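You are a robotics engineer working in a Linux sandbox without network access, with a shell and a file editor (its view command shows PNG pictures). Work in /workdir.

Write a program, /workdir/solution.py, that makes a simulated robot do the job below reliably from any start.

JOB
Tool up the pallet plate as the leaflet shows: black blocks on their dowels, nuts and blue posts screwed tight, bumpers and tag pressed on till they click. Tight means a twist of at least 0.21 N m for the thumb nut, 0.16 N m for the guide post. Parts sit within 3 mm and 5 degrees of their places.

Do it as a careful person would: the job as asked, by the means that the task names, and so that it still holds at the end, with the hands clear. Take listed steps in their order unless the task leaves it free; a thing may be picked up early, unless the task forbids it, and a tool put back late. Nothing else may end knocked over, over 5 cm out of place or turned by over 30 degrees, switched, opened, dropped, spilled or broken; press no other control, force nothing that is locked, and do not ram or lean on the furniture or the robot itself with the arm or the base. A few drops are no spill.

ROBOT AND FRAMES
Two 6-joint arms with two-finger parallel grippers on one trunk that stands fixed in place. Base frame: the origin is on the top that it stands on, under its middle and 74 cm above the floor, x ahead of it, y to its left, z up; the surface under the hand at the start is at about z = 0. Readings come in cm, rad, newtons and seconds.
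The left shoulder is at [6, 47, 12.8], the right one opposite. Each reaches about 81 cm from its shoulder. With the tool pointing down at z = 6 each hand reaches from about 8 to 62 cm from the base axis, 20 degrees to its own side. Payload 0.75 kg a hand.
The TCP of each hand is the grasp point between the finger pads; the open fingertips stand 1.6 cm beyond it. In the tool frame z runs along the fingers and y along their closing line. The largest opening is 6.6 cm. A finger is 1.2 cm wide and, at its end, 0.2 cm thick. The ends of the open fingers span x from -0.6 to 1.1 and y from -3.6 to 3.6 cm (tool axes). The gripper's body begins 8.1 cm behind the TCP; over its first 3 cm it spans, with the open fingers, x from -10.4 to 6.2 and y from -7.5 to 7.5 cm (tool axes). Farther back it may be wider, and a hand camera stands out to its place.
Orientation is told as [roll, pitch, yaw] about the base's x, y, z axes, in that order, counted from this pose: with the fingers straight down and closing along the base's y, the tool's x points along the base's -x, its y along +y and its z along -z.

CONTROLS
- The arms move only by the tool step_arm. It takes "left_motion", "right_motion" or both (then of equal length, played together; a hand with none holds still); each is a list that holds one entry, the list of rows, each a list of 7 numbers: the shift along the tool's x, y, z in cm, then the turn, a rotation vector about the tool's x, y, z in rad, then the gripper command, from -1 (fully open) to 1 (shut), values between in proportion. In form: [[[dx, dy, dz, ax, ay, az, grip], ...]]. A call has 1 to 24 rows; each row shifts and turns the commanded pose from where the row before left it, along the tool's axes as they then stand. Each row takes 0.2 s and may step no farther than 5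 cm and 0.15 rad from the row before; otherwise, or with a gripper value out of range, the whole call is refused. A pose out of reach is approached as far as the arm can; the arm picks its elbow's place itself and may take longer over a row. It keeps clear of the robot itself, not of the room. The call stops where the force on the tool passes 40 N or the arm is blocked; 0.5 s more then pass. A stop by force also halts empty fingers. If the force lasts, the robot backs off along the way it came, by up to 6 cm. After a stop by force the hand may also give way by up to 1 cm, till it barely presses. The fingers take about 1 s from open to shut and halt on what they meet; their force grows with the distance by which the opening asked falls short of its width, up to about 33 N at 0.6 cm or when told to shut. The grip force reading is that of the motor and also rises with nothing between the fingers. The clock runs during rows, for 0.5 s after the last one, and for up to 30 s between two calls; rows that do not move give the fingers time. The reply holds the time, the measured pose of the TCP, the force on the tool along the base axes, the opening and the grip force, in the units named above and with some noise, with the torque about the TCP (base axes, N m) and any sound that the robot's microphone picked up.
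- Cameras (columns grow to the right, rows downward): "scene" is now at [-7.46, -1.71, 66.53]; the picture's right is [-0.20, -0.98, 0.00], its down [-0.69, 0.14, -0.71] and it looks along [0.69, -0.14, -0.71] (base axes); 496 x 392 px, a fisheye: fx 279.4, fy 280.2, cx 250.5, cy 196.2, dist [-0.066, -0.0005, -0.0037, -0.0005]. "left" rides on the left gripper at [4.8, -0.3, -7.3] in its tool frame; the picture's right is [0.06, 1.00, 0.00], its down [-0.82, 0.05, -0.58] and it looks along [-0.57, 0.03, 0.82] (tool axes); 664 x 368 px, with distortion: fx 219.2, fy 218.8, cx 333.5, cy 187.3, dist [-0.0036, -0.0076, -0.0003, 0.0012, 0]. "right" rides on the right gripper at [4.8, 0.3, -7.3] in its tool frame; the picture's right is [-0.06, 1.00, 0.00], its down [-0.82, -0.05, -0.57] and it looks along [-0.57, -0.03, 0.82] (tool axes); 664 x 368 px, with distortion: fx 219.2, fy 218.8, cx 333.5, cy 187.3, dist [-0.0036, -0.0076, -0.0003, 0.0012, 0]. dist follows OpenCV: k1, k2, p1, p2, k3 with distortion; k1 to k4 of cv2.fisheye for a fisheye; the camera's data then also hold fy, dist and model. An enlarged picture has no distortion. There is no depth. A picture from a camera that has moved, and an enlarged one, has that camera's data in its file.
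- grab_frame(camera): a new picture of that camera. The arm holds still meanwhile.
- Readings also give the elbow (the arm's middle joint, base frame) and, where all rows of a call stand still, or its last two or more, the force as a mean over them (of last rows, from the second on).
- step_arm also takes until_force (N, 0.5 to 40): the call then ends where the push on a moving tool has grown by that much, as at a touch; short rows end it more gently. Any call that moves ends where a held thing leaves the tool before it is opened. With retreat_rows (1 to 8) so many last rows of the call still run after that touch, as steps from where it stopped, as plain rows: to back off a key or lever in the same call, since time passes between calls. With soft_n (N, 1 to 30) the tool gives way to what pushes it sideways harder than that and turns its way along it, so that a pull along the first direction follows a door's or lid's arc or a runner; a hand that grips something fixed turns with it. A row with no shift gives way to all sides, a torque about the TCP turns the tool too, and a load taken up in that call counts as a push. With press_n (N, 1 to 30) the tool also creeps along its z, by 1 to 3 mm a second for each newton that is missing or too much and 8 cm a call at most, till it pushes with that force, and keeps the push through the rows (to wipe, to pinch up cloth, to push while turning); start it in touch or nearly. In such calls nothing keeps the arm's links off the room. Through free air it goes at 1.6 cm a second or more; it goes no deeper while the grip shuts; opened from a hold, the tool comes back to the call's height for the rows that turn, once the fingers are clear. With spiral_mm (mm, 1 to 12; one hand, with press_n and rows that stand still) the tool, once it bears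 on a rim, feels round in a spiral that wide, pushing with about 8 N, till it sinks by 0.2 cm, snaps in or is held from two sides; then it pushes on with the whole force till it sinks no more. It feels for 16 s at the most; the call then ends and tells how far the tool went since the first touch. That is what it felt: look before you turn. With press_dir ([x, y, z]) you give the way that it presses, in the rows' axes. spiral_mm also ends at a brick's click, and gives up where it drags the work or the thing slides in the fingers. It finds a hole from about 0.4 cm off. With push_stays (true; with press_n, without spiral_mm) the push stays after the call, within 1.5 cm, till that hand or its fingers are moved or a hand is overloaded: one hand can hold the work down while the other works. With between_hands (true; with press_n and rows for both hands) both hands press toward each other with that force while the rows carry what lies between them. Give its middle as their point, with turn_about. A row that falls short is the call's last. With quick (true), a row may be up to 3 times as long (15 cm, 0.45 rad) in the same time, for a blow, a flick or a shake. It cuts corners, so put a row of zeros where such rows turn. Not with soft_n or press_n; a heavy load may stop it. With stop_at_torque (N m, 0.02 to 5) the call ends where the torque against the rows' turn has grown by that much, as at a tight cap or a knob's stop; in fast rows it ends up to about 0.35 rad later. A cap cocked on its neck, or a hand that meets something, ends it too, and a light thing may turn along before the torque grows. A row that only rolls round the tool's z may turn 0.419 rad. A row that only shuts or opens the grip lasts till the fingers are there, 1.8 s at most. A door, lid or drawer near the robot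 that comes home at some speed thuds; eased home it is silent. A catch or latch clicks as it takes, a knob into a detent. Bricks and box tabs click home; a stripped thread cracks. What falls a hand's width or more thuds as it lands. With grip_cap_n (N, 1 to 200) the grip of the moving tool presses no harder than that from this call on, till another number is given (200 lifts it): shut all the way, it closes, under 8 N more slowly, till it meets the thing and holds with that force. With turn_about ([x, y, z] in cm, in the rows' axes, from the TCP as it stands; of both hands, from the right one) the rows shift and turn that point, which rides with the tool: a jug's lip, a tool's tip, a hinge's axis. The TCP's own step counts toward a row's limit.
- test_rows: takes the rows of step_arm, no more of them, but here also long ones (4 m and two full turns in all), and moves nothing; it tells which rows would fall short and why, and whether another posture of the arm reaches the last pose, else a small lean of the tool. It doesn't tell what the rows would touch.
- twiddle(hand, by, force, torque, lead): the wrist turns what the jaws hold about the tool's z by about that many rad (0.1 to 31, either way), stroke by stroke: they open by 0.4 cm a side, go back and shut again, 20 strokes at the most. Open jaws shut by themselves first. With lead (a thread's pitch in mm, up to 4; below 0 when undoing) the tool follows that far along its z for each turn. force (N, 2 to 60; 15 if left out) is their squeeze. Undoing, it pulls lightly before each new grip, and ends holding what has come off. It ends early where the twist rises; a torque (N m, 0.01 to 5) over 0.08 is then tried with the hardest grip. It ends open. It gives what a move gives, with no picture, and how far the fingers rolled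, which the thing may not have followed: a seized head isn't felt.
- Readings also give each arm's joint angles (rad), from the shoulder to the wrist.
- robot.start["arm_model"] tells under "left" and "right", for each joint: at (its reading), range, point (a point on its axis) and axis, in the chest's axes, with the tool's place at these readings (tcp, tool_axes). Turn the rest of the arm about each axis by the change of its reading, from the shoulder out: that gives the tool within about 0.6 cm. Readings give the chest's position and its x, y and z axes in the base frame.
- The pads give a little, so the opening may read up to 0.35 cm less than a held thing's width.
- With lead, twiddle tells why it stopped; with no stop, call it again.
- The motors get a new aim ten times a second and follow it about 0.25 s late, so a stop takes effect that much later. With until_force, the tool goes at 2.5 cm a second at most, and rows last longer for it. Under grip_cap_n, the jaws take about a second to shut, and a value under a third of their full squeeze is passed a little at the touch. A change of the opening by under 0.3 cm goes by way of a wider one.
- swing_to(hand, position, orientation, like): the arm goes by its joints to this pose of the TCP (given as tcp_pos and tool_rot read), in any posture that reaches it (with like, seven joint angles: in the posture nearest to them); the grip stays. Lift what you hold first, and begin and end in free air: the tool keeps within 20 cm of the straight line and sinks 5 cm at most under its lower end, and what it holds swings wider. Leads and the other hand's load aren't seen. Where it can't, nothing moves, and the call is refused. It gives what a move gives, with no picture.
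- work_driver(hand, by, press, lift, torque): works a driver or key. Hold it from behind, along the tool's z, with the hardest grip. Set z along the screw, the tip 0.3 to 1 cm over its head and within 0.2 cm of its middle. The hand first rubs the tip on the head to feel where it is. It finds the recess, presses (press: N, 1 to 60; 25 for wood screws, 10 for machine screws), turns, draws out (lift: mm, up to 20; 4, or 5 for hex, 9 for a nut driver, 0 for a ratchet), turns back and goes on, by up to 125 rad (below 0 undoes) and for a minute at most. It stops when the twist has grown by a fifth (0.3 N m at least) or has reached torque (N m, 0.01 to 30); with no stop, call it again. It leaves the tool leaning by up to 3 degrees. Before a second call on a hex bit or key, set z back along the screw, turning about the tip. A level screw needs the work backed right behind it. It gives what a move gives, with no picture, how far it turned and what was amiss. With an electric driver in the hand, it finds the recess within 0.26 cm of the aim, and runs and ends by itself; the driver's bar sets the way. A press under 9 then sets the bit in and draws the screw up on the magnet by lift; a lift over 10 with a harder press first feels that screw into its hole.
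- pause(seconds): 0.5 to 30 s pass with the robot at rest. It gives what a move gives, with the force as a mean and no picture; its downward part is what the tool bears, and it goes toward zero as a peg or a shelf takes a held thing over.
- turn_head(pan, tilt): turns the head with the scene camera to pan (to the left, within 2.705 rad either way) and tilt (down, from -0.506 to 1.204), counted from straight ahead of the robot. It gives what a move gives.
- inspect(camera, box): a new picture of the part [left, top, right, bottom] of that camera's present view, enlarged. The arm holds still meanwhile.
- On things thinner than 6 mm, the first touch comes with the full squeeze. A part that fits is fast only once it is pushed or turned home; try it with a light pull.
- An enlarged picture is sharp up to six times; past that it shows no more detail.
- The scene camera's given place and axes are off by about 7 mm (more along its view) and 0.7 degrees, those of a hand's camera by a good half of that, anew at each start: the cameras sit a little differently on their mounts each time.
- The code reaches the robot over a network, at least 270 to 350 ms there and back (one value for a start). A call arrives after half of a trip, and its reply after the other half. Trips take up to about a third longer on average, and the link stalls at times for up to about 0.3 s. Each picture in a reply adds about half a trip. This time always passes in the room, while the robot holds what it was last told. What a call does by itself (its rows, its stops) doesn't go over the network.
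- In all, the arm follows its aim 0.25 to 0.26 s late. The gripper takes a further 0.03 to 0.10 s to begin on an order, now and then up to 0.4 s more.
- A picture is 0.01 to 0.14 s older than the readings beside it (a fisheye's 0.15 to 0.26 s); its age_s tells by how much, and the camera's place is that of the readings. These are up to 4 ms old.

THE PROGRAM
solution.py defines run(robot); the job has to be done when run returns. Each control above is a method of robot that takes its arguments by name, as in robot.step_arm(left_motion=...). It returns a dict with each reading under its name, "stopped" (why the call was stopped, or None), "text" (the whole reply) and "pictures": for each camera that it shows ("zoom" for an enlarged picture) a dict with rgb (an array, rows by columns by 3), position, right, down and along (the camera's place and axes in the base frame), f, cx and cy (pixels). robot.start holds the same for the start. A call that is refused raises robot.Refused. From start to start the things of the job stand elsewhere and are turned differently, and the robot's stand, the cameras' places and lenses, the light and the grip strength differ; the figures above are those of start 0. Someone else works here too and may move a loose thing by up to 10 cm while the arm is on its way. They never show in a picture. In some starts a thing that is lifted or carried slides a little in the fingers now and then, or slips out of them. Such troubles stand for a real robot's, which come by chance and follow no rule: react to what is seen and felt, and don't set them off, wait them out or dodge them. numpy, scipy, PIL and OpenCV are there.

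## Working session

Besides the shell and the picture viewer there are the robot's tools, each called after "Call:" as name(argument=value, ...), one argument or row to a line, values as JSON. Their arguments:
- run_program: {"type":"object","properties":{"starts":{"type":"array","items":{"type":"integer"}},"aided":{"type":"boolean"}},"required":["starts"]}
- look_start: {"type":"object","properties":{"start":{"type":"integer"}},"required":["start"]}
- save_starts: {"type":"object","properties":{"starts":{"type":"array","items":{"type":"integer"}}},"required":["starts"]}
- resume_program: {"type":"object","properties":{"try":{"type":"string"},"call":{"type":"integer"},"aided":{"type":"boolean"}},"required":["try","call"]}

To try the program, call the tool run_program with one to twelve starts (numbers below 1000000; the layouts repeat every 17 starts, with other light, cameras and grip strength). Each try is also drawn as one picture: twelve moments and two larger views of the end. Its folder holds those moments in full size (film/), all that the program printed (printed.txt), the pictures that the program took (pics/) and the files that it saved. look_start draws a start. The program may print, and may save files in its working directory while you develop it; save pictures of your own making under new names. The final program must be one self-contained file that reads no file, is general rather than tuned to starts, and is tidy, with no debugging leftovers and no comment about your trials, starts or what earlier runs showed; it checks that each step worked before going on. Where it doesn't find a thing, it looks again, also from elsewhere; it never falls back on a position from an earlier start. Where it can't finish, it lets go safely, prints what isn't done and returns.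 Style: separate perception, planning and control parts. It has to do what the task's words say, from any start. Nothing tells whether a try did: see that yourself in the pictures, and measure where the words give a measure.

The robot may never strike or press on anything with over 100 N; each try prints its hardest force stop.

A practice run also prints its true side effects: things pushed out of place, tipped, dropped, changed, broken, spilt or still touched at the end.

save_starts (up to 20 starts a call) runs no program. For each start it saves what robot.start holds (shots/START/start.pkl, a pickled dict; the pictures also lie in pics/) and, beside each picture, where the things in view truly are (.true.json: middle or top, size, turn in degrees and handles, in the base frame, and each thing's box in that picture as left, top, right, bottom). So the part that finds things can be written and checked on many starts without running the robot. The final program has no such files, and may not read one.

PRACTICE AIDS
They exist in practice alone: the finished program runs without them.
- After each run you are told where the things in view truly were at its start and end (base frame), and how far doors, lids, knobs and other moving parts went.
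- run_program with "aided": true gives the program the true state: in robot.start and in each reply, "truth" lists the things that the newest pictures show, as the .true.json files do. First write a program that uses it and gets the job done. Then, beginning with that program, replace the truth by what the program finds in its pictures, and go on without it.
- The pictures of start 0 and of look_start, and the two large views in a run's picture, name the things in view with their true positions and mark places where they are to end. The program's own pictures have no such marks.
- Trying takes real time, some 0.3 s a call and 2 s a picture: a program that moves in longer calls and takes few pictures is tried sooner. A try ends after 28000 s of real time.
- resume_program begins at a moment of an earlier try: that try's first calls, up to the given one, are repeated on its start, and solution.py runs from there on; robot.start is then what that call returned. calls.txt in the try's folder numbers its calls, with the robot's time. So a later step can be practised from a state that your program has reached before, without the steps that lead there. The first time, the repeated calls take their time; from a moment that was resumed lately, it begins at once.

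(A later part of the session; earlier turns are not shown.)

```bash
cd /workdir; cat dev/src/55_plan.py; cat dev/src/50_kin.py
```

```text
# ======================================================================================
# Planning: grips and ways that keep clear of everything
# ======================================================================================

# Boxes in the tool's frame, as (x, y, z) from and to. A finger's y counts from its pad.
FINGER_BOXES = np.array([[(-0.4, 0, 0.6), (1.1, 0.6, 1.6)], [(-0.7, 0, -0.5), (1.3, 1.05, 0.6)],
                         [(-1.2, 0, -2.0), (1.7, 1.7, -0.5)], [(-1.7, 0, -3.5), (2.1, 2.4, -2.0)],
                         [(-2.5, 0, -8.1), (2.9, 2.7, -3.5)]])
BODY_BOXES = np.array([[(-3.6, -7.5, -14), (3.6, 7.5, -8.1)], [(-10.4, -3.2, -16), (0, 3.2, -8.1)],
                       [(3, -1.5, -14), (6.3, 1.5, -7.2)], [(3.3, -1.5, -7.2), (5.7, 1.5, -5.9)],
                       [(-4.5, -4.5, -28), (4.5, 4.5, -8.1)]])
BODY_BOUND = np.array([[(-10.4, -7.5, -16), (6.3, 7.5, -8.1)]])
PAD_MIDDLE = np.array([0.37, 0, 1.0])


def grip_for(opening):
    return float(np.clip(1 - 2 * opening / OPEN, -1, 1))


def gripper_boxes(opening):
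    left = FINGER_BOXES + (0, opening / 2, 0)
    return np.concatenate([left, np.sort(left * (1, -1, 1), axis=1), BODY_BOXES])


def corners_of(boxes):
    return np.vstack([boxes[:, pick, range(3)] for pick in itertools.product((0, 1), repeat=3)])


def finger_corners(opening):
    return corners_of(gripper_boxes(opening)[:-len(BODY_BOXES)])


def gap(points, pose, boxes):
    """How near the points come to boxes that have this pose; below zero where they enter one."""
    local = apply(inverse(pose), points)
    local = local[np.all((local > boxes[:, 0].min(axis=0) - 4) & (local < boxes[:, 1].max(axis=0) + 4), axis=1)]
    outside = np.maximum(boxes[:, 0] - local[:, None], local[:, None] - boxes[:, 1])
    distances = np.linalg.norm(np.maximum(outside, 0), axis=2) + np.minimum(outside.max(axis=2), 0)
    return distances.min(initial=4.0)


def grip_of(handling, hold, yaw, lean=0.0, along=0.0):
    """The tool's pose in the frame of a part that it holds: turned, leaning about its closing line,
    and moved along the part's side."""
    about_pads = pose_of((along - handling.aside, 0, 0.8)) @ pose_of(turn=(0, lean, 0)) @ pose_of((0, 0, -0.8))
    return upright(0, 0, hold + 0.25 * abs(lean), yaw) @ TOOL_DOWN @ about_pads


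def unlikeness(tool, other):
    return np.linalg.norm(twist_of(inverse(tool) @ other) * (0.3, 0.3, 0.3, 1, 1, 1))


def breadth(shape, grip):
    """A part's width between the fingers."""
    return np.ptp(shape.hull @ grip[:3, 1])


def opening_for(shape, grip):
    """The opening of the fingers as they come down round a part."""
    return min(breadth(shape, grip) + 1.3 + 0.05 * shape.height, OPEN)


def backed_off(tool, height):
    """A pose on the way down to a grip: along the fingers, and straight down for the last 2 cm."""
    return raised(tool, min(height, 2)) @ pose_of((0, 0, max(height - 2, 0) / tool[2, 2]))


def bench_gap(tool):
    """How far the gripper's body keeps from the bench."""
    return apply(tool, corners_of(BODY_BOXES))[:, 2].min() + 0.4


def leaning(tool, pivot, out, lean):
    """The tool's pose, tipped about a point so that its fingers point more along a level direction."""
    return pose_of(pivot, (out[1] * lean, -out[0] * lean, 0)) @ shifted(tool, -pivot)


def outlook(tool, points):
    """About what share of these points the hand's camera sees past the fingers, the near ones counting most."""
    x, y, _ = apply(inverse(tool), points).T
    weights = 1 / (1 + (x * x + y * y) / 100)
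    return weights @ ((x < 6.5) & (x > 0.5 - 0.35 * np.abs(y)) & (np.abs(y) < 16)) / weights.sum()


class Planner:
    """Plans for one arm among the things of the world, but for the part that it handles."""

    MARGIN = 2.0
    TIGHTEST, AMPLE = -0.2, 0.9
    ELBOW_ROOM = 8.0

    def __init__(self, calibration, world, part=None):
        self.calibration, self.chain, self.world, self.part = calibration, calibration.chain, world, part
        things = [thing for thing in world.parts + world.fixtures if thing is not part]
        self.walls = cloud_of(thing for thing in things if thing.kind in WALLS)
        self.obstacles = cloud_of(thing for thing in things if thing.kind not in WALLS)
        self.everything = np.vstack([self.walls, self.obstacles])

    def outward(self, place):
        return unit(place[:2] - self.chain.shoulder[:2])

    def bearing(self, place):
        x, y = self.outward(place)
        return np.arctan2(y, x)

    def posture(self, tool):
        """The joint angles that reach a pose well inside their ranges, with elbow and wrist bent and
        the elbow off the fence; or None."""
        chain, bearing = self.chain, self.bearing(tool[:3, 3])
        roll = wrap(yaw_of(tool @ TOOL_DOWN) - bearing)
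        joints = self.calibration.joints(tool, np.array([bearing, 0.3, 1.5, 0, 1.3, -roll]) * chain.handedness)
        if joints is None or np.any(joints < chain.range[:, 0] + 0.1) or np.any(joints > chain.range[:, 1] - 0.1):
            return None
        elbow = apply(inverse(self.world.fixture("fence").pose) @ self.calibration.foot, chain.frames(joints)[1][2])
        return joints if min(joints[2], joints[4]) > chain.STRAIGHTEST and elbow[1] < -self.ELBOW_ROOM else None

    def within_reach(self, tool):
        """The pose, with the hand leaning as far as it takes to reach it; or None."""
        place = tool[:3, 3]
        way = np.sign(np.linalg.norm(place[:2] - self.chain.shoulder[:2]) - 35)
        for lean in np.arange(0, 0.8, 0.04):
            pose = leaning(tool, place, self.outward(place), way * lean)
            if self.posture(pose) is not None:
                return pose
        return None

    def foot_gap(self, tool, opening):
        """How far the fingers keep from the space about the arm's foot that the robot keeps them out of."""
        corners = apply(inverse(self.calibration.foot) @ tool, finger_corners(opening))
        return np.maximum(np.linalg.norm(corners[:, :2] - self.chain.shoulder[:2], axis=1) - 10.9, corners[:, 2] - 8).min()

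    def room(self, tool, opening, approach):
        """The gripper's least clearance at a pose and on its way there, which `approach` gives for
        each height; a little more where the whole outline of its body is clear too."""
        near = self.everything[np.linalg.norm(self.everything[:, :2] - tool[:2, 3], axis=1) < 26]
        boxes, least = gripper_boxes(opening), min(bench_gap(tool), 2.0)
        for height in (0, 2, 4, 6):
            least = min(least, gap(near, approach(tool, height), boxes))
            if least < -0.5:
                break
        return least + 0.15 * np.clip(gap(near, tool, BODY_BOUND), -2, 1) * (least > 0.5)

    def free_height(self, tool, opening, load=None):
        """How far a tool has to be raised to pass safely with its load, a shape and its pose."""
        near = self.obstacles[np.linalg.norm(self.obstacles[:, :2] - tool[:2, 3], axis=1) < 26]
        boxes = gripper_boxes(opening)
        for height in range(30):
            pose = raised(tool, height)
            clear = (apply(pose, corners_of(boxes))[:, 2].min() > 1.5 and gap(near, pose, boxes) > self.MARGIN
                     and self.foot_gap(pose, opening) > 1)
            if clear and load is not None:
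                shape, grasp = load
                bounds = np.array([[shape.hull.min(axis=0), shape.hull.max(axis=0)]])
                clear = (gap(near, pose @ grasp, bounds) > self.MARGIN - 0.5
                         and apply(pose @ grasp, shape.hull)[:, 2].min() > 1.5)
            if clear:
                break
        return height

    def lifted_way(self, postures, opening, load):
        """Tool poses from posture to posture, lifted over what lies between."""
        poses = []
        for start, goal in zip(postures, postures[1:]):
            first, last = (self.calibration.tool(joints)[:3, 3] for joints in (start, goal))
            count = int(max(np.linalg.norm((last - first)[:2]) / 1.8, np.abs(goal - start).max() / 0.12)) + 2
            for joints, level in zip(np.linspace(start, goal, count), np.linspace(first[2], last[2], count)):
                pose = self.calibration.tool(joints)
                poses.append(raised(pose, level - pose[2, 3]))
        levels = np.array([pose[2, 3] + self.free_height(pose, opening, load) for pose in poses])
        apart = np.abs(np.arange(len(poses)) - np.arange(len(poses))[:, None])
        levels = np.max(levels - 1.2 * np.maximum(apart - 1, 0), axis=1)
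        poses = [raised(pose, level - pose[2, 3]) for pose, level in zip(poses, levels)]
        return [pose if (near := self.within_reach(pose)) is None else near for pose in poses]

    def way(self, start, goal, opening, load=None):
        """The way between two postures. Where the direct one grazes a wall or has to climb high,
        the wrist rolls first, or last, or out in the open."""
        ends, boxes = [self.calibration.tool(joints) for joints in (start, goal)], gripper_boxes(opening)
        wanted = min(self.MARGIN, *(gap(self.walls, end, boxes) for end in ends)) - 0.3
        out_in_the_open = self.posture(self.facing(upright(24, self.chain.shoulder[1] / 2, 14)))
        routes = []
        for stops in ([], [(goal, start)], [(start, goal)], [(out_in_the_open, start), (out_in_the_open, goal)]):
            postures = [start, *(np.append(arm[:5], wrist[5]) for arm, wrist in stops), goal]
            poses = self.lifted_way(postures, opening, load)
            lack = max(wanted - min(gap(self.walls, pose, boxes) for pose in poses), 0)
            climb = max(max(pose[2, 3] for pose in poses) - max(20, *(end[2, 3] for end in ends)), 0)
            routes.append((-30 * lack - climb - 0.1 * len(poses), poses))
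            if lack + climb < 1e-3:
                break
        return best_of(routes)[1] + ends[1:]

    def lookout(self, place, yaw, height):
        """A pose, turned about as wanted, from which the hand's camera looks down on a place."""
        options = []
        choices = itertools.product(wrap(turns(0, 12)), np.linspace(-0.75, 0.75, 11), (0, -5, 5))
        for cost, turn, lean, side in sorted((abs(t) + 3 * abs(l) + 0.3 * abs(s), t, l, s) for t, l, s in choices):
            if options and -cost < best_of(options)[0]:
                break
            tool = tool_at(*place[:2], height, yaw + turn) @ pose_of((2.5, side, 0))
            tool = leaning(tool, place, self.outward(place), lean)
            climb = self.free_height(tool, OPEN)
            tool = raised(tool, climb)
            room = min(gap(self.walls, tool, gripper_boxes(OPEN)), self.MARGIN)
            if climb < 12 and room > 0 and self.posture(tool) is not None:
                options.append((2 * (room - self.MARGIN) - cost - 0.15 * climb, tool))
        if not options:
            raise Setback("there is no place to look from")
        return best_of(options)[1]

    def rated(self, pose, grips):
        """Of some grips, each with how awkward it is, those that can be had on the part at this pose:
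        each with its worth, the best first."""
        part, shape, options = self.part, self.part.shape, []
        ground = apply(pose, shape.hull)[:, 2].min()
        for awkwardness, grip in grips:
            tool, opening = pose @ grip, opening_for(shape, grip)
            foot_gap = self.foot_gap(tool, opening)
            barred = any(unlikeness(tool, other) < 0.13 for other in part.barred_grips)
            too_deep = apply(tool, finger_corners(opening))[:, 2].min() < ground - 0.25
            if barred or too_deep or foot_gap < -1 or breadth(shape, grip) > OPEN - 1.2:
                continue
            room = min(self.room(tool, opening, backed_off), 0.6 * foot_gap + 0.45)
            posture = self.posture(tool) if room > self.TIGHTEST else None
            if posture is None or self.posture(backed_off(tool, 3.5)) is None:
                continue
            failures = sum(unlikeness(tool, other) < 0.9 for other in part.failed_grips)
            strain = 0.1 * abs(posture[5]) + 1.5 * max(1.3 - posture[2], 0)
            options.append((room + min(room - 0.4, 0) - awkwardness - strain - failures, grip))
        return ranked(options)

    def grips(self, pose, awkward=False):
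        """The grips from above. An awkward one may lean, be off the middle or span the part's length."""
        shape, handling, grips = self.part.shape, self.part.handling, []
        yaws, leans, shares = turns(min(handling.period, np.pi)), [0], [0]
        if awkward:
            yaws, leans = turns(min(handling.period, np.pi / 2)), np.linspace(-0.75, 0.75, 11)
            shares = [0, -1, 1] if handling.period else [0]
        for (rank, hold), yaw, lean, share in itertools.product(enumerate(handling.holds), yaws, leans, shares):
            along = share * min(np.max(shape.hull @ (np.cos(yaw), np.sin(yaw), 0)) / 2, 2.5)
            grips.append((0.6 * rank + 1.2 * abs(lean) + 0.4 * abs(share), grip_of(handling, hold, yaw, lean, along)))
        return self.rated(pose, grips)

    def righting_grips(self, pose):
        """The grips on a fallen part that lean about halfway toward its top, so that they can set
        it down a quarter turn nearer to upright."""
        part, shape, grips = self.part, self.part.shape, []
        pads = (max(0.95 - shape.hull[:, 0].max(), 0), 0, max(shape.height / 2, 0.95))
        for turn, lean, side in itertools.product(turns(part.handling.period), np.linspace(0.5, 1, 11), (0, np.pi)):
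            grip = upright(0, 0, 0, turn) @ pose_of(pads, (0, lean, 0)) @ tool_at(0, 0, 0, side) @ pose_of(-PAD_MIDDLE)
            room = min(bench_gap(inverse(part.righted(grip)[1]) @ grip), gap(shape.cloud, grip, BODY_BOXES))
            if room > 0.5:
                grips.append((max(1.2 - room, 0) + abs(lean - np.pi / 4), grip))
        return self.rated(pose, grips)

    def any_grips(self, pose):
        """The grips for just moving the part, each with its worth, the best first."""
        if self.within_reach(self.facing(pose)) is None:
            return []
        options = self.grips(pose)
        return options if options and options[0][0] > self.AMPLE else self.grips(pose, awkward=True)

    def seating(self, grip, seat, period, screwed=False):
        """The best of the part's poses that a seat allows when it is so held, with its worth; or None."""
        handling, options = self.part.handling, []
        sights = apply(self.world.plate, [piece.middle for piece in PLATE.solids + PLATE.marks])
        for turn in turns(period):
            pose = seat @ upright(0, 0, 0, turn)
            tool = pose @ grip
            posture = self.posture(raised(tool, handling.entry + 2.3))
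            room = self.room(tool, breadth(self.part.shape, grip) + 1, raised) if posture is not None or screwed else 0
            if screwed and room < 0.2:
                return None
            if posture is not None and room > self.TIGHTEST:
                roll = posture[5] * self.chain.handedness[5]
                strain = 0.1 * abs(roll) + 0.5 * max(roll - 0.5, 0) * screwed
                options.append((room - strain + 1.5 * outlook(tool, sights), pose))
        return best_of(options)

    def mounting(self, grip, seat):
        handling = self.part.handling
        return self.seating(grip, seat, handling.period, handling.fastening == "screw")

    def direct_grips(self, pose, seat):
        """The grips on the part at this pose with which it can be mounted too, each with its worth, the best first."""
        if self.posture(self.facing(seat)) is None or self.within_reach(self.facing(pose)) is None:
            return []
        handling, mountings, options = self.part.handling, {}, []
        for awkward in (False,) if handling.fastening == "screw" else (False, True):
            options = []
            for worth, grip in self.grips(pose, awkward):
                key = tuple(np.round(grip[:3].ravel() if handling.period else grip[2], 1))
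                if key not in mountings:
                    mountings[key] = self.mounting(grip, seat)
                if mountings[key]:
                    options.append((worth, mountings[key][0], grip))
            if any(worth > self.AMPLE for worth, _, _ in options):
                break
        easiest = max((ease for _, ease, _ in options), default=0)
        return ranked((worth + 0.6 * (ease - easiest), grip) for worth, ease, grip in options)

    def onward_grips(self, pose, seat):
        """The grips that bring the part a step further: to its seat, or nearer to upright."""
        return self.direct_grips(pose, seat) if self.part.stance == UPRIGHT else self.righting_grips(pose)

    def stands(self, seat, grasp, opening, sights):
        """Poses beside a seat, the best first, from which the camera sees these points past the held part."""
        shape, mount = self.part.shape, self.calibration.mount[:3, 3]
        over = raised(seat, self.part.handling.entry + 2.2) @ inverse(grasp)
        level_axes, options = upright(0, 0, 0, yaw_of(over @ TOOL_DOWN))[:3, :3], []
        for step in itertools.product((-2, 0, 2, 3.5, 5), (0, -4, 4, -6, 6), [0]):
            stand = shifted(over, level_axes @ step)
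            climb = self.free_height(stand, opening, (shape, grasp))
            if (stand := self.within_reach(raised(stand, climb))) is not None:
                x, _, z = (apply(inverse(stand), sights) - mount).T
                screens = self.world.others(self.part, 99) + [(shape, stand @ grasp)]
                shown = (x > -0.38 * z) & (x < 0.02 * z) & ~hidden(apply(stand, mount), sights + (0, 0, 0.5), screens, 0.3)
                options.append((10 * shown.mean() - 0.3 * np.linalg.norm(step) - 0.5 * climb, stand))
        return [stand for _, stand in ranked(options)] or [over]

    def facing(self, pose):
        """A tool just over a pose, with its wrist in the middle of its range."""
        return tool_at(*pose[:2, 3], pose[2, 3] + 3, self.bearing(pose[:3, 3]))

    def free_spots(self, near):
        """Poses where the part may be set down: roomy ones near a place first. Only a part whose
        turn has come may stand on the plate."""
        shape, spots = self.part.shape, []
        due = self.world.undone()[0][0] == self.part.kind
        ample = 5 + 0.6 * shape.height
        for spot in self.world.spots(2, near):
            points = self.everything[np.linalg.norm(self.everything[:, :2] - spot[:2], axis=1) < shape.radius + ample]
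            for yaw in turns(0, 12)[:6] if self.part.handling.period else [0]:
                outline = apply(inverse(self.world.plate) @ upright(*spot[:2], 0, yaw), shape.hull)[:, :2]
                pose = upright(*spot[:2], PLATE_TOP * (due and np.all(np.abs(outline) < (9.5, 18.5))), yaw)
                above = apply(inverse(pose), points[points[:, 2] > pose[2, 3] + 0.3])
                clearance = shape.distance(above * (1, 1, 0) + shape.middle).min(initial=ample)
                if clearance > 2.2:
                    spots.append((3 * clearance - np.linalg.norm(spot[:2] - near), pose))
        return [pose for _, pose in ranked(spots)]


def paced(poses, pace):
    """Poses along a way, one to a row: at most `pace` cm apart, and gentler at both ends."""
    steps = [twist_of(inverse(first) @ second) for first, second in zip(poses, poses[1:])]
    marks = np.cumsum([0] + [max(np.linalg.norm(step[:3]) / pace, np.linalg.norm(step[3:]) / 0.125, 1e-6)
                             for step in steps])
    rows = int(marks[-1] + 0.9) + 2
    speeds = np.minimum(np.minimum(np.arange(rows) + 1, rows - np.arange(rows)) / 3, 1)
    reached = np.interp(np.cumsum(speeds) / speeds.sum() * marks[-1], marks, np.arange(len(marks)))
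    legs = np.minimum(reached.astype(int), len(steps) - 1)
    return [poses[leg] @ from_twist(steps[leg] * (where - leg)) for leg, where in zip(legs, reached)]


class Search:
    """Where a peg or hole may lie, counted from where it was seen, after the places tried in vain."""

    STEP = 0.025
    GRID = np.moveaxis(np.mgrid[-18:19, -18:19], 0, -1) * STEP
    CATCH = 0.095

    def __init__(self):
        squares = np.sum(self.GRID ** 2, axis=2)
        self.odds = np.exp(-0.5 * squares / 0.06 ** 2) + 0.05 * np.exp(-0.5 * squares / 0.15 ** 2)

    def missed(self, place):
        self.odds *= 1 - 0.85 * np.exp(-(np.linalg.norm(self.GRID - place, axis=2) / self.CATCH) ** 4)

    def best(self):
        return self.GRID.reshape(-1, 2)[cv2.GaussianBlur(self.odds, (0, 0), 0.06 / self.STEP).argmax()]


# ======================================================================================
# Planning: the arm's kinematics
# ======================================================================================

class Chain:
    """The six joints of one arm, from the model that the robot tells."""

    JOINTS = [0, 1, 3, 4, 5, 6]
    STRAIGHTEST = 0.5

    def __init__(self, model, chest):
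        self.at = np.array(model["at"])[self.JOINTS]
        self.range = np.array(model["range"])[self.JOINTS]
        self.points = apply(chest, model["point"])[self.JOINTS]
        self.axes = unit(np.array(model["axis"])[self.JOINTS] @ chest[:3, :3].T)
        tool = pose_of(model["tcp"], Rotation.from_matrix(np.transpose(model["tool_axes"])).as_rotvec())
        self.tool = chest @ tool
        self.shoulder = self.points[1]
        self.handedness = np.where([1, 0, 0, 1, 0, 1], np.sign(self.axes[0, 2]), 1)

    def frames(self, joints):
        """The tool's pose, and each joint's point and axis."""
        motion = np.eye(4)
        points, axes = np.empty((6, 3)), np.empty((6, 3))
        for k, angle in enumerate(joints - self.at):
            points[k], axes[k] = apply(motion, self.points[k]), motion[:3, :3] @ self.axes[k]
            turn = pose_of(turn=self.axes[k] * angle)
            turn[:3, 3] = self.points[k] - turn[:3, :3] @ self.points[k]
            motion = motion @ turn
        return motion @ self.tool, points, axes

    def forward(self, joints):
        return self.frames(joints)[0]

    def jacobian(self, joints):
        tool, points, axes = self.frames(joints)
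        return np.c_[cross(axes, tool[:3, 3] - points), axes].T

    def solve(self, pose, joints):
        """The joint angles near `joints` that reach the pose, or None."""
        weights = np.array([1, 1, 1, 20, 20, 20])
        for _ in range(25):
            tool, points, axes = self.frames(joints)
            error = np.append(pose[:3, 3] - tool[:3, 3], twist_of(pose @ inverse(tool))[3:]) * weights
            if np.abs(error).max() < 2e-3:
                return joints
            rates = np.hstack([cross(axes, tool[:3, 3] - points), axes]) * weights
            step = np.linalg.solve(rates @ rates.T + 0.05 * np.eye(6), rates @ error)
            joints = joints + step / max(1, np.abs(step).max() / 0.5)
        return None

    def leverage(self, joints):
        """Gravity's pull on shoulder and elbow, 1 at a middling reach."""
        points = self.frames(joints)[1]
        elbow, wrist = (np.linalg.norm(points[k, :2] - points[1, :2]) for k in (2, 4))
        return np.array([(wrist + 0.6 * elbow) / 54, (wrist - elbow) / 30])
```

```bash
cd /workdir; cat dev/src/00_head.py dev/src/20_shapes.py dev/src/25_world.py; cat dev/harness.py; cat dev/e14.py; cat dev/lg.sh dev/sum.sh dev/mk.sh
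```

```text
"""Tools up the pallet plate as its leaflet shows.

Lengths are in cm and angles in rad; a pose is a 4 x 4 matrix. The file has five parts:
geometry, the shapes of the things, perception, planning and control, and the job on top of them.
"""
import itertools
import re
from contextlib import suppress
from dataclasses import dataclass, field, replace
from functools import cache, cached_property, partial

import cv2
import numpy as np
from scipy.optimize import least_squares
from scipy.spatial.transform import Rotation

cv2.setNumThreads(1)


class Setback(Exception):
    """A step did not work out; it may be tried anew."""


# ======================================================================================
# The things of the job. A part's origin is the middle of its foot; the plate's is the middle of
# its top face, with its label toward -x.
# ======================================================================================

def box(length, width, height, rounding, **more):
    return Solid([(rounding, 0), (rounding, height)], (length / 2 - rounding, width / 2 - rounding), **more)


def capped(radius, height, bevel_width, bevel_height):
    profile = [(radius, 0), (radius, height - bevel_height), (radius - bevel_width, height)]
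    return Shape([Solid(profile, creases=[1, 2])], underneath=[mark(0, 0, 0, 0.42)])


def peg(x, y, radius, height, tip, taper):
    return Solid([(radius, 0), (radius, height - taper), (tip, height)], at=(x, y))


def stud(x, y, height):
    return Solid([(0.4, 0), (0.4, height - 0.08), (0.32, height)], at=(x, y), creases=[2])


def two_holes(x, z, radius):
    return [mark(x, 0, z, radius), mark(-x, 0, z, radius)]


def nest_bar(length, dowel_hole, pin_hole):
    holes = [mark(0, 0, 2.2, 0.46), mark(dowel_hole, 0, 2.2, 0.33), mark(-pin_hole, 0, 2.2, 0.43)]
    return Shape([box(length, 4.4, 2.2, 0.5, creases=[1])], holes)


PLATE_TOP, HOLDER_TOP = 1.2, 0.8
CORNERS = [(x, y) for y in (17.51, -17.51) for x in (8.45, -8.45)]
TAG_PEG = (-7.945, 0.26)
LONG_STUD, SHORT_STUD = (0, 12.27), (0, 4.8)
POST_STUDS = [(3.32, -3.56), (-3.32, -3.56)]
LOW_BLOCKS = [(7.636, -10.595), (-7.636, -10.595)]
TALL_BLOCK = (0, -12.6)

PLATE = Shape(
    [peg(x, y, 0.4, 1.18, 0.28, 0.34) for x, y in CORNERS]
    + [peg(*TAG_PEG, 0.4, 0.69, 0.28, 0.29), stud(*LONG_STUD, 3.46), stud(*SHORT_STUD, 3.46)]
    + [peg(5.05, 12.27, 0.305, 1.39, 0.2, 0.25), peg(-4.02, 4.8, 0.305, 1.39, 0.2, 0.25)]
    + [stud(x, y, 1.35) for x, y in POST_STUDS]
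    + [peg(x, y + side * 1.305, 0.305, 1.02, 0.2, 0.24) for x, y in LOW_BLOCKS for side in (1, -1)]
    + [peg(side * 1.91, TALL_BLOCK[1], 0.305, 1.02, 0.2, 0.24) for side in (1, -1)],
    [mark(0, 17.35, 0.05, 0.51), mark(0, -17.35, 0.05, 0.51), mark(-8.965, 10.035, 0.01, 0.02, (0.695, 3.515))])

# The leaflet's sheet in the frame of its stand, and the frames that are printed on it.
SHEET = pose_of((0, 0, 0.7), (0, -np.pi / 3, 0)) @ pose_of((14.85, 0, 0))
LEAFLET_PANELS = [(-1.25, 0, (4.3, 20.1)), (3.1, 0, (8.65, 10.05)), (-10.3, -9.9, (3.4, 6.4))]

SHAPES = {
    "tag": capped(1.5, 1.2, 0.15, 0.15),
    "bumper": capped(1.0, 2.0, 0.3, 0.38),
    "long bar": nest_bar(14.8, 5.05, 5.55),
    "short bar": nest_bar(11.6, 4.02, 4.4),
    "nut": Shape([Solid([(1.26, 0.52), (1.38, 0.66), (1.38, 1.34), (1.26, 1.5)], creases=[0, 3]),
                  Solid([(0.84, 0), (0.9, 0.07), (0.9, 0.52)], creases=[0])],
                 [mark(0, 0, 1.5, 0.49)], [mark(0, 0, 0, 0.49)]),
    "pin": Shape([Solid([(0.28, 0), (0.4, 0.13), (0.4, 1.57)]),
                  Solid([(0.75, 1.57), (0.75, 2.56), (0.67, 2.64)], creases=[2]),
                  Solid([(0.4, 2.64), (0.4, 3.88), (0.18, 4.4)], creases=[2])]),
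    "low block": Shape([box(4.8, 2.4, 3.6, 0.3)], two_holes(1.31, 3.6, 0.33), two_holes(1.31, 0, 0.33)),
    "tall block": Shape([Solid([(0.4, 0), (0.4, 8.68), (0.2, 9.35), (-0.2, 9.6)], (3.2, 1.4))],
                        two_holes(1.91, 9.6, 0.66), two_holes(1.91, 0, 0.33)),
    "post": capped(1.5, 13.7, 0.2, 0.2),
    "post holder": Shape([box(4.4, 12, HOLDER_TOP, 0.2)]),
    "pin holder": Shape([box(3.6, 9, 2.4, 0.2)]),
    "plate": Shape([box(20, 38, PLATE_TOP, 0.3)] + [
        Solid(piece.profile + (0, PLATE_TOP), at=piece.at) for piece in PLATE.solids]),
    "leaflet": Shape([Solid([(0.05, -0.3), (0.05, 0)], (14.8, 20.95))],
                     [mark(x, y, 0, 0.02, core) for x, y, core in LEAFLET_PANELS]),
    "leaflet stand": Shape([box(19.6, 42, 0.7, 0.1, at=(9.6, 0))]),
    "snag": capped(1.5, 2.0, 0.1, 0.1),
    "stock": Shape([box(9, 13.5, 12, 0.2)]),
    "back wall": Shape([box(2, 60, 50, 0.1, at=(0, y)) for y in (-30, 30)]),
    "fence": Shape([box(90, 2, 50, 0.1)]),
    "arm foot": Shape([Solid([(10.6, 0), (10.6, 0.8)]), Solid([(7.3, 0), (7.3, 8)]), Solid([(5.5, 0), (5.5, 17)]),
                       box(12, 10, 8, 1, at=(-12, 0))]),
    "trunk": Shape([Solid([(5.4, 0), (5.4, 5)]), box(7.8, 7.8, 12, 1)]
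                   + [Solid([(3.3, z), (3.3, z + 8)], at=(3 - 0.36 * z, 0)) for z in (12, 20, 28, 36)]),
}

# The bench's corners, and what is fixed on and around it, counted from the bolted plate.
BENCH = np.array([(-36, -60), (44, 60)])
FURNITURE = {"plate": (0, 0), "post holder": (7.95, -29), "pin holder": (9.45, 31), "stock": (36.4, 47.6),
             "back wall": (44, 0), "fence": (0, 67)}


OPEN = 6.6


class Fingers:
    """The two fingers at an opening, in the tool's frame."""

    FRONT, REAR, BACK = (0.87, 0.02, 1.6), (-0.12, 0.02, 1.6), (0.87, 0.2, 1.6)
    BACK_UP, REAR_UP = (1.415, 1.25, -1.0), (-0.825, 0.15, -1.0)
    WEDGE = [FRONT, REAR, BACK, (-0.13, 0.19, 1.6), (2.1, 2.4, -3.5), (-2.4, 0.4, -5.8), (-2.4, 2.6, -5.8),
             (2.0, 0.3, -5.8), (2.1, 2.6, -5.8)]
    KNUCKLE = [(x, y, z) for x, z in ((2.1, -3.6), (2.85, -4.6), (2.6, -5.8), (2.2, -7.1), (-2.2, -6.0))
               for y in (0.5, 2.7)]

    def __init__(self, opening):
        self.opening = opening

    def sides(self, points):
        return [(np.array(points) + (0, self.opening / 2, 0)) * (1, side, 1) for side in (1, -1)]

    def outline(self, eye, focal, pixels):
        """The edges of the tips that stand out against the background for the hand's camera."""
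        points, tangents = [], []
        for line in ((self.FRONT, self.REAR), (self.BACK, self.BACK_UP), (self.REAR, self.REAR_UP)):
            for start, end in self.sides(line):
                points.append(start + np.linspace(0.08, 0.92, 25)[:, None] * (end - start))
                tangents.append(np.tile(unit(end - start), (25, 1)))
        return np.vstack(points), np.vstack(tangents), np.zeros(150, int)

    def pieces(self):
        return self.sides(self.WEDGE) + self.sides(self.KNUCKLE)


@dataclass(frozen=True)
class Handling:
    """How a kind of part is held and fastened."""
    holds: tuple            # heights of the TCP above the part's foot, the best first
    aside: float            # of the part's axis along the tool's x, where the pads have their middle
    period: float           # the turn after which the part fits again; 0 if it is round
    entry: float            # height above its seat at which it meets its peg or hole
    rest: float = 0.0       # height above its seat down to which it slides freely
    fastening: str = "set"  # or "click" or "screw"
    tight: float = 0.0      # the twist that the job asks for, in N m


HANDLING = {
    "tag": Handling((1.87,), 0.3, 0, 0.69, 0.25, "click"),
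    "bumper": Handling((2.05,), 0.3, 0, 1.18, 0.55, "click"),
    "long bar": Handling((2.1, 2.9), 0.2, 2 * np.pi, 3.46),
    "short bar": Handling((2.1, 2.9), 0.2, 2 * np.pi, 3.46),
    "nut": Handling((1.95,), 0.05, 0, 1.26, 0.75, "screw", 0.21),
    "pin": Handling((3.3,), 0.3, 0, 1.57),
    "low block": Handling((2.4, 3.0), 0.2, np.pi, 1.02),
    "tall block": Handling((7.2, 8.6), 0.0, np.pi, 1.02),
    "post": Handling((8.6, 12.0), 0.05, 0, 1.35, 0.55, "screw", 0.16),
}

# A stance is given by quarter turns as for Tipped. These are the ones into which a part may fall.
UPRIGHT, LYING, ON_WIDE_FACE, UPSIDE_DOWN = (0, 0), (0, 1), (1, 1), (0, 2)
FALLS = {"tag": [LYING, UPSIDE_DOWN], "bumper": [LYING, UPSIDE_DOWN], "nut": [LYING, UPSIDE_DOWN], "pin": [LYING],
         "low block": [LYING, ON_WIDE_FACE], "tall block": [LYING, ON_WIDE_FACE], "post": [LYING, UPSIDE_DOWN]}

STEEL, BLOCKS, BARS = ("nut", "pin"), ("low block", "tall block"), ("long bar", "short bar")
SLABS, WALLS = ("plate", "post holder"), ("trunk", "fence", "back wall")

# The leaflet's steps in their order: each part's seat in the plate's frame.
STEPS = (
    [("tag", upright(*TAG_PEG))]
    + [("bumper", upright(*corner)) for corner in CORNERS]
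    + [("long bar", upright(*LONG_STUD)), ("short bar", upright(*SHORT_STUD, yaw=np.pi))]
    + [("nut", upright(*LONG_STUD, 2.2)), ("nut", upright(*SHORT_STUD, 2.2))]
    + [("pin", upright(-5.55, LONG_STUD[1], 0.63)), ("pin", upright(4.4, SHORT_STUD[1], 0.63))]
    + [("low block", upright(*place, yaw=np.pi / 2)) for place in LOW_BLOCKS]
    + [("tall block", upright(*TALL_BLOCK))]
    + [("post", upright(*place)) for place in POST_STUDS])


@cache
def form_of(kind, stance):
    """The shape and the handling of a thing in a stance."""
    if stance == UPRIGHT:
        return SHAPES[kind], HANDLING.get(kind)
    shape = Tipped(SHAPES[kind], *stance)
    period = 0 if stance == UPSIDE_DOWN else np.pi if kind == "low block" else 2 * np.pi
    return shape, Handling((max(1.87, 0.75 * shape.height),), 0.3, period, 0)


@dataclass(eq=False)
class Thing:
    kind: str
    pose: np.ndarray = None
    stance: tuple = UPRIGHT
    doubtful: bool = False  # it may have fallen, and has not been examined since
    touched: bool = False
    mounted: bool = False
    failed_grips: list = field(default_factory=list)
    barred_grips: list = field(default_factory=list)

    @property
    def shape(self):
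        return form_of(self.kind, self.stance)[0]

    @property
    def handling(self):
        return form_of(self.kind, self.stance)[1]

    @property
    def place(self):
        return self.pose[:3, 3]

    @property
    def has_fallen(self):
        return self.stance != UPRIGHT or tilt_of(self.pose) > 0.04

    @property
    def was_real(self):
        return self.touched or not self.doubtful

    def apart(self, other):
        return np.linalg.norm(self.place[:2] - other.place[:2])

    def righted(self, grip):
        """The stance that a fallen part gets when the side toward which a grip leans is turned up,
        and the frame of that stance in the present one."""
        spins, tips = self.stance
        stance = (spins, tips - 1) if tips > 1 else UPRIGHT
        turn = min(turns(self.handling.period), key=lambda turn: grip[:2, 2] @ (np.cos(turn), np.sin(turn)))
        return stance, upright(0, 0, 0, turn) @ self.shape.inner @ inverse(form_of(self.kind, stance)[0].inner)


def fallen_forms(kind):
    """A part of this kind in each stance that it may have after a fall."""
    return [Thing(kind, stance=stance, doubtful=True) for stance in [UPRIGHT] + FALLS.get(kind, [])]


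def placed(things):
    return [(thing.shape, thing.pose) for thing in things]


class World:
    """What is known of the bench: the plate's pose, the parts, and the things to stay clear of."""

    def __init__(self):
        self.plate = None
        self.parts = []
        self.fixtures = []
        self.lost = []

    def furnish(self, plate, shoulders):
        self.plate = plate
        self.fixtures = [Thing(kind, plate @ upright(*place, -PLATE_TOP)) for kind, place in FURNITURE.items()]
        self.fixtures += [Thing("arm foot", upright(*shoulder[:2])) for shoulder in shoulders]
        self.fixtures.append(Thing("trunk", np.eye(4)))

    def fixture(self, kind):
        return next(thing for thing in self.fixtures if thing.kind == kind)

    def on_bench(self, points):
        local = apply(inverse(self.plate), points)[..., :2]
        return np.all((local > BENCH[0] + 1.5) & (local < BENCH[1] - 1.5), axis=-1)

    def level(self, place):
        """The height of what a part would stand on there."""
        bars = [part for part in self.parts if part.mounted and part.kind in BARS]
        for thing in [*bars, *map(self.fixture, SLABS)]:
            slab = thing.shape.solids[0]
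            if slab.distance(apply(inverse(thing.pose), [(*place[:2], thing.place[2] + 0.4)]))[0] < 0:
                return slab.profile[-1, 1] + PLATE_TOP * thing.mounted
        return 0.0

    def loose(self, kind):
        return [part for part in self.parts if part.kind == kind and not part.mounted]

    def shortfall(self, kind):
        return sum(wanted == kind for wanted, _ in STEPS) - sum(part.kind == kind for part in self.parts)

    def undone(self):
        return STEPS[sum(part.mounted for part in self.parts):]

    def next_seat(self, kind):
        return next(self.plate @ place for wanted, place in self.undone() + STEPS if wanted == kind)

    def missing(self):
        return [kind for kind in HANDLING if self.shortfall(kind) > 0]

    def forms(self, kind):
        """What a part of this kind may look like: it stands upright, unless one is missing that a hand has touched."""
        if self.shortfall(kind) > 0 and any(part.kind == kind and part.touched for part in self.lost):
            return fallen_forms(kind)
        return [Thing(kind)]

    def credible(self, part):
        """Whether a part may be where it seems to be. One that may have fallen is not where a close
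        look has found none, nor in a fixture; a steel one does not lie far from where it was lost."""
        if not part.doubtful:
            return self.on_bench(part.place)
        lost = [other for other in self.lost if other.kind == part.kind]
        fixtures = placed(thing for thing in self.fixtures if thing.kind not in SLABS)
        return (self.on_bench(part.place) and not overlaps(part.shape, part.pose, fixtures)
                and not any(other.doubtful and part.apart(other) < 1.5 for other in lost)
                and (part.kind not in STEEL or part.stance != LYING or any(part.apart(other) < 14 for other in lost)))

    def note(self, found):
        """Takes in the parts found in one picture. A part that is new though none of its kind is
        missing has been moved there from nearby, or else is doubtful."""
        found, unmatched = list(found), [part for part in self.parts if not part.mounted]
        pairs = [(new, old) for new in found for old in unmatched if new.kind == old.kind]
        for new, old in sorted(pairs, key=lambda pair: pair[0].apart(pair[1])):
            if new in found and old in unmatched and new.apart(old) < (2.5 if self.shortfall(new.kind) > 0 else 12):
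                if not (new.has_fallen or old.has_fallen):
                    old.pose = new.pose
                found.remove(new)
                unmatched.remove(old)
        for new in found:
            self.parts.append(replace(new, doubtful=new.doubtful or self.shortfall(new.kind) <= 0))

    def lose(self, part):
        """Strikes a part off, and keeps in mind where it was last."""
        self.parts.remove(part)
        self.lost.append(part)

    def last_seen(self):
        """Where the missing parts were lost, the latest first."""
        return [part.place for part in self.lost[::-1] if part.was_real and part.kind in self.missing()]

    def widen_search(self):
        """Forgets where close looks have found nothing, and allows that any lost part may have fallen."""
        self.lost = [replace(part, doubtful=False, touched=True) for part in self.lost if part.was_real]

    def others(self, part=None, within=25):
        """Shapes and poses of the parts that may hide some of this one."""
        return placed(other for other in self.parts if other is not part and (part is None or other.apart(part) < within))

    def assembly(self):
        """The plate with all that is mounted on it, in the plate's frame."""
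        return Group([(PLATE, np.eye(4))]
                     + [(part.shape, inverse(self.plate) @ part.pose) for part in self.parts if part.mounted])

    def targets(self, shape, seat):
        """The pegs, or else the holes, that a part meets at its seat: as one shape, and its pose."""
        def met(pieces, pose):
            tops = [(*piece.at, piece.profile[-1, 1]) for piece in pieces]
            spots = apply(inverse(seat) @ pose, tops)
            return [piece for piece, spot in zip(pieces, spots)
                    if spot[2] > 0.3 and shape.distance(np.array([[*spot[:2], 0.7]]))[0] < 0]

        for part in self.parts:
            if part.mounted and part.shape.marks and not met(PLATE.solids, self.plate):
                if holes := met(part.shape.marks, part.pose):
                    return Shape([], holes), part.pose
        return Shape(met(PLATE.solids, self.plate)), self.plate

    def spots(self, step, near):
        """A grid of places on the bench in front of the robot, those near a place first."""
        grid = np.moveaxis(np.mgrid[step // 2:64:step, -64:65:step, 0:1], 0, -1).reshape(-1, 3).astype(float)
        grid = grid[self.on_bench(grid)]
        return grid[np.argsort(np.linalg.norm(grid[:, :2] - near[:2], axis=1))]


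def cloud_of(things):
    return np.vstack([apply(thing.pose, thing.shape.cloud) for thing in things])
# dev-only helpers appended for experiments
import pickle, time as _time
np.set_printoptions(precision=3, suppress=True, linewidth=200)
import builtins,traceback
def print(*a,**k):
    with open('log.txt','a') as f: builtins.print(*a,file=f,**k)
def brief(t):
    for a,b in (('; the commanded pose is now the measured one','; RESET'),(' tool went since the first touch',' went'),('it sank and bears again, or is held from two sides','SANK'),(' (left hand)',''),(' (right hand)','')): t=t.replace(a,b)
    return t
class Rec:
    """Logs every call."""
    def __init__(s, robot, verbose=True):
        s._r=robot; s.start=robot.start; s.Refused=robot.Refused; s.n=0; s.verbose=verbose; s.truth={}; s.f=open('calls.pkl','wb')
        s._dump(('start',{},robot.start))
    def _dump(s,x):
        name,kw,r=x
        r=dict(r); r['pictures']={k:{a:(b if a!='rgb' else cv2.imencode('.png',b)[1]) for a,b in p.items()} for k,p in r.get('pictures',{}).items()}
        pickle.dump((name,kw,r),s.f); s.f.flush()
    def __getattr__(s,name):
        def call(**kw):
            try: r=getattr(s._r,name)(**kw)
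            except s.Refused as e: s._dump((name,kw,{'refused':str(e)})); print('   REFUSED',name,e); raise
            s.t=r.get('t',getattr(s,'t',0)); s.n+=1; s._dump((name,kw,r)); s.last=r
            known=('t:','left_','right_','chest','head','left joints','right joints','taken')
            extra=[l for l in r['text'].split('\n') if not l.startswith(known+('stops so far',)) and 'an f, cx' not in l]
            if s.verbose and (extra or r['stopped']): print('   [%d %s t=%s]'%(s.n,name,r.get('t')),r['stopped'] if not extra else '',brief(' | '.join(extra)))
            return r
        return call
_n=[0]
def show(name,view,fit,shape,guess,at=None,others=()):
    _n[0]+=1
    at=guess if at is None else at
    d=twist_of(pose_of(-at[:3,3])@fit.pose@inverse(guess)@pose_of(at[:3,3]))
    print('  #%d %s score %.2f n %d moved'%(_n[0],name,fit.score,fit.count),(d[:3]*10).round(1),np.degrees(d[3:]).round(1))
    img=np.ascontiguousarray(view.rgb[:,:,::-1]); e=Edges(view,shape,fit.pose,others,2)
    if len(e.points):
        for (x,y),s in zip(np.round(e.pixels).astype(int),e.match(fit.pose,0.8)[2]): img[y,x]=(0,255,0) if s>0.3 else (0,0,255)
    cv2.putText(img,'%d %s %.2f'%(_n[0],name,fit.score),(4,16),0,0.55,(0,255,255),1,cv2.LINE_AA)
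    cv2.imwrite('fit%03d.jpg'%_n[0],img,[1,92])
    with open('views.pkl','ab') as f: pickle.dump(dict(name=name,rgb=cv2.imencode('.png',view.rgb)[1],f=view.focal,centre=view.centre,pose=view.pose,blind=cv2.imencode('.png',view.blind)[1],fit=fit.pose,guess=guess,score=fit.score),f)
KINDS={'long nest bar':'long bar','short nest bar':'short bar','locating pin':'pin','low stop block':'low block','tall rest block':'tall block','thumb nut':'nut','guide post':'post','corner bumper':'bumper','data tag':'tag'}
def truth_list(r):
    t=r.get('truth') or []
    return t['things'] if isinstance(t,dict) else t
def keep(name,view):
    _n[0]+=1
    with open('views.pkl','ab') as f: pickle.dump(dict(name=name,rgb=cv2.imencode('.png',view.rgb)[1],f=view.focal,centre=view.centre,pose=view.pose,blind=cv2.imencode('.png',view.blind)[1],truth=truth_list(_robot[0].last),plate=_robot[1].world.plate),f)
_robot=[]
def dump(job):
    w=job.world
    with open('world.pkl','ab') as f: pickle.dump(dict(t=job.robot.t,n=job.robot.n,plate=w.plate,parts=[(p.kind,p.pose,p.mounted,p.stance) for p in w.parts],fixtures=[(p.kind,p.pose) for p in w.fixtures],cal=[h.arm.calibration.values for h in job.hands],joints=[h.arm.joints for h in job.hands]),f)
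def run(robot):
    robot=Rec(robot); _robot.append(robot); c0=_time.process_time()
    try:
        job=Job(robot); _robot.append(job); job.work(); job.finish(); undone=job.world.undone(); print('UNDONE',[k for k,_ in undone],'t',robot.t,'cpu',round(_time.process_time()-c0))
    except Exception: print(traceback.format_exc())
# drop experiment: the job's own loop, with a part let go on the way to its seat now and then
class Dropper:
    def __init__(s,job,g): s.job=job; s.g=g; s.due=False
_mount=Hand.mount
def mount(h,seat):
    D=_robot[2]
    if D.due:
        D.due=False; arm=h.arm; part=h.part; pl=h.planner(); g=D.g
        m=pl.mounting(inverse(h.grasp),seat)[1]
        goal=h.holding_at(raised(m,part.handling.entry+2.2))
        path=paced([arm.wanted,*pl.way(arm.goal,pl.posture(goal),arm.opening,(part.shape,h.grasp))],3.0)
        k=int(g.integers(1,len(path)-1)); arm.add_path(path[:k]); arm.grip=grip_for(min(h.width+1.5,OPEN)); arm.add_path(path[k:k+1]); arm.add_rest(3); arm.run()
        arm.set_opening(0); print('DROP',part.kind,'from',h.held[:3,3].round(1))
        h.check_hold()
    if D.skip(h.part.kind):
        part=h.part; pl=h.planner()
        print('FETCHED',part.kind,h.arm.reply['t'])
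        _robot[1].set_aside(h,seat); part.mounted=True; return
    return _mount(h,seat)
Hand.mount=mount
def run(robot):
    robot=Rec(robot); _robot.append(robot); c0=_time.process_time()
    g=np.random.default_rng(int(abs(robot.start['right_tcp_pos'][0]*1000+robot.start['left_tcp_pos'][1]*777)))
    job=Job(robot); _robot.append(job); w=job.world; D=Dropper(job,g); _robot.append(D); D.skip=lambda k:False
    job.persist(job.prepare,2); dump(job)
    kinds=list(g.permutation(['tag','bumper','nut','nut','pin','pin','low block','low block','post','post','tall block','long bar'])[:4])
    print('will drop',kinds)
    for kind,place in STEPS:
        seat=w.plate@place; print('==',kind,seat[:3,3],'t',robot.t); dump(job)
        if kind in kinds: kinds.remove(kind); D.due=True
        if not job.persist(lambda: job.fetch(kind,seat).mount(seat),job.TRIES): break
    job.finish()
    print('UNDONE',[k for k,_ in w.undone()],'t',robot.t,'cpu',round(_time.process_time()-c0))
#!/bin/bash
# usage: lg.sh RUN_startS  -> the log of the last step, terse
awk '/^==/{b=""} {b=b"\n"$0} END{print b}' /workdir/runs/$1/log.txt | grep -vE "^ +(sink|\?|track|grasp)|#[0-9]+ (held|plate|target|examine)|every row is in reach" | sed 's/np.float64//g; s/array//g' | cut -c1-${3:-200} | head -${2:-40}
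#!/bin/bash
# usage: sum.sh RUN  -> one line per start: taps per step, setbacks
for d in /workdir/runs/$1_start*; do echo -n "${d##*_}: "; awk '/^==/{if(k)printf "%s%d ",k,n; k=substr($2,1,2); n=0; next} / tap /{n++} /^A setback/{sub("A setback: ",""); if($0!=last)printf "{%s %s} ",k,substr($0,1,70); else printf "{.} "; last=$0} /clear way/{printf "<clear> "} /seek \[./{printf "<%s> ",$2} /Traceback/{printf "CRASH "} /heard: (pop|.*thud|.*crack)/{printf "<%s> ",$NF} /^UNDONE/{printf "%s%d | %s",k,n,$0}' $d/log.txt | sed 's/<\[\]> //g'; echo; done
#!/bin/bash
# usage: mk.sh files... -> solution.py = lib + harness + files
cd /workdir; python3 dev/build.py; cat dev/lib.py dev/harness.py "$@" > solution.py; python3 -m py_compile solution.py
```

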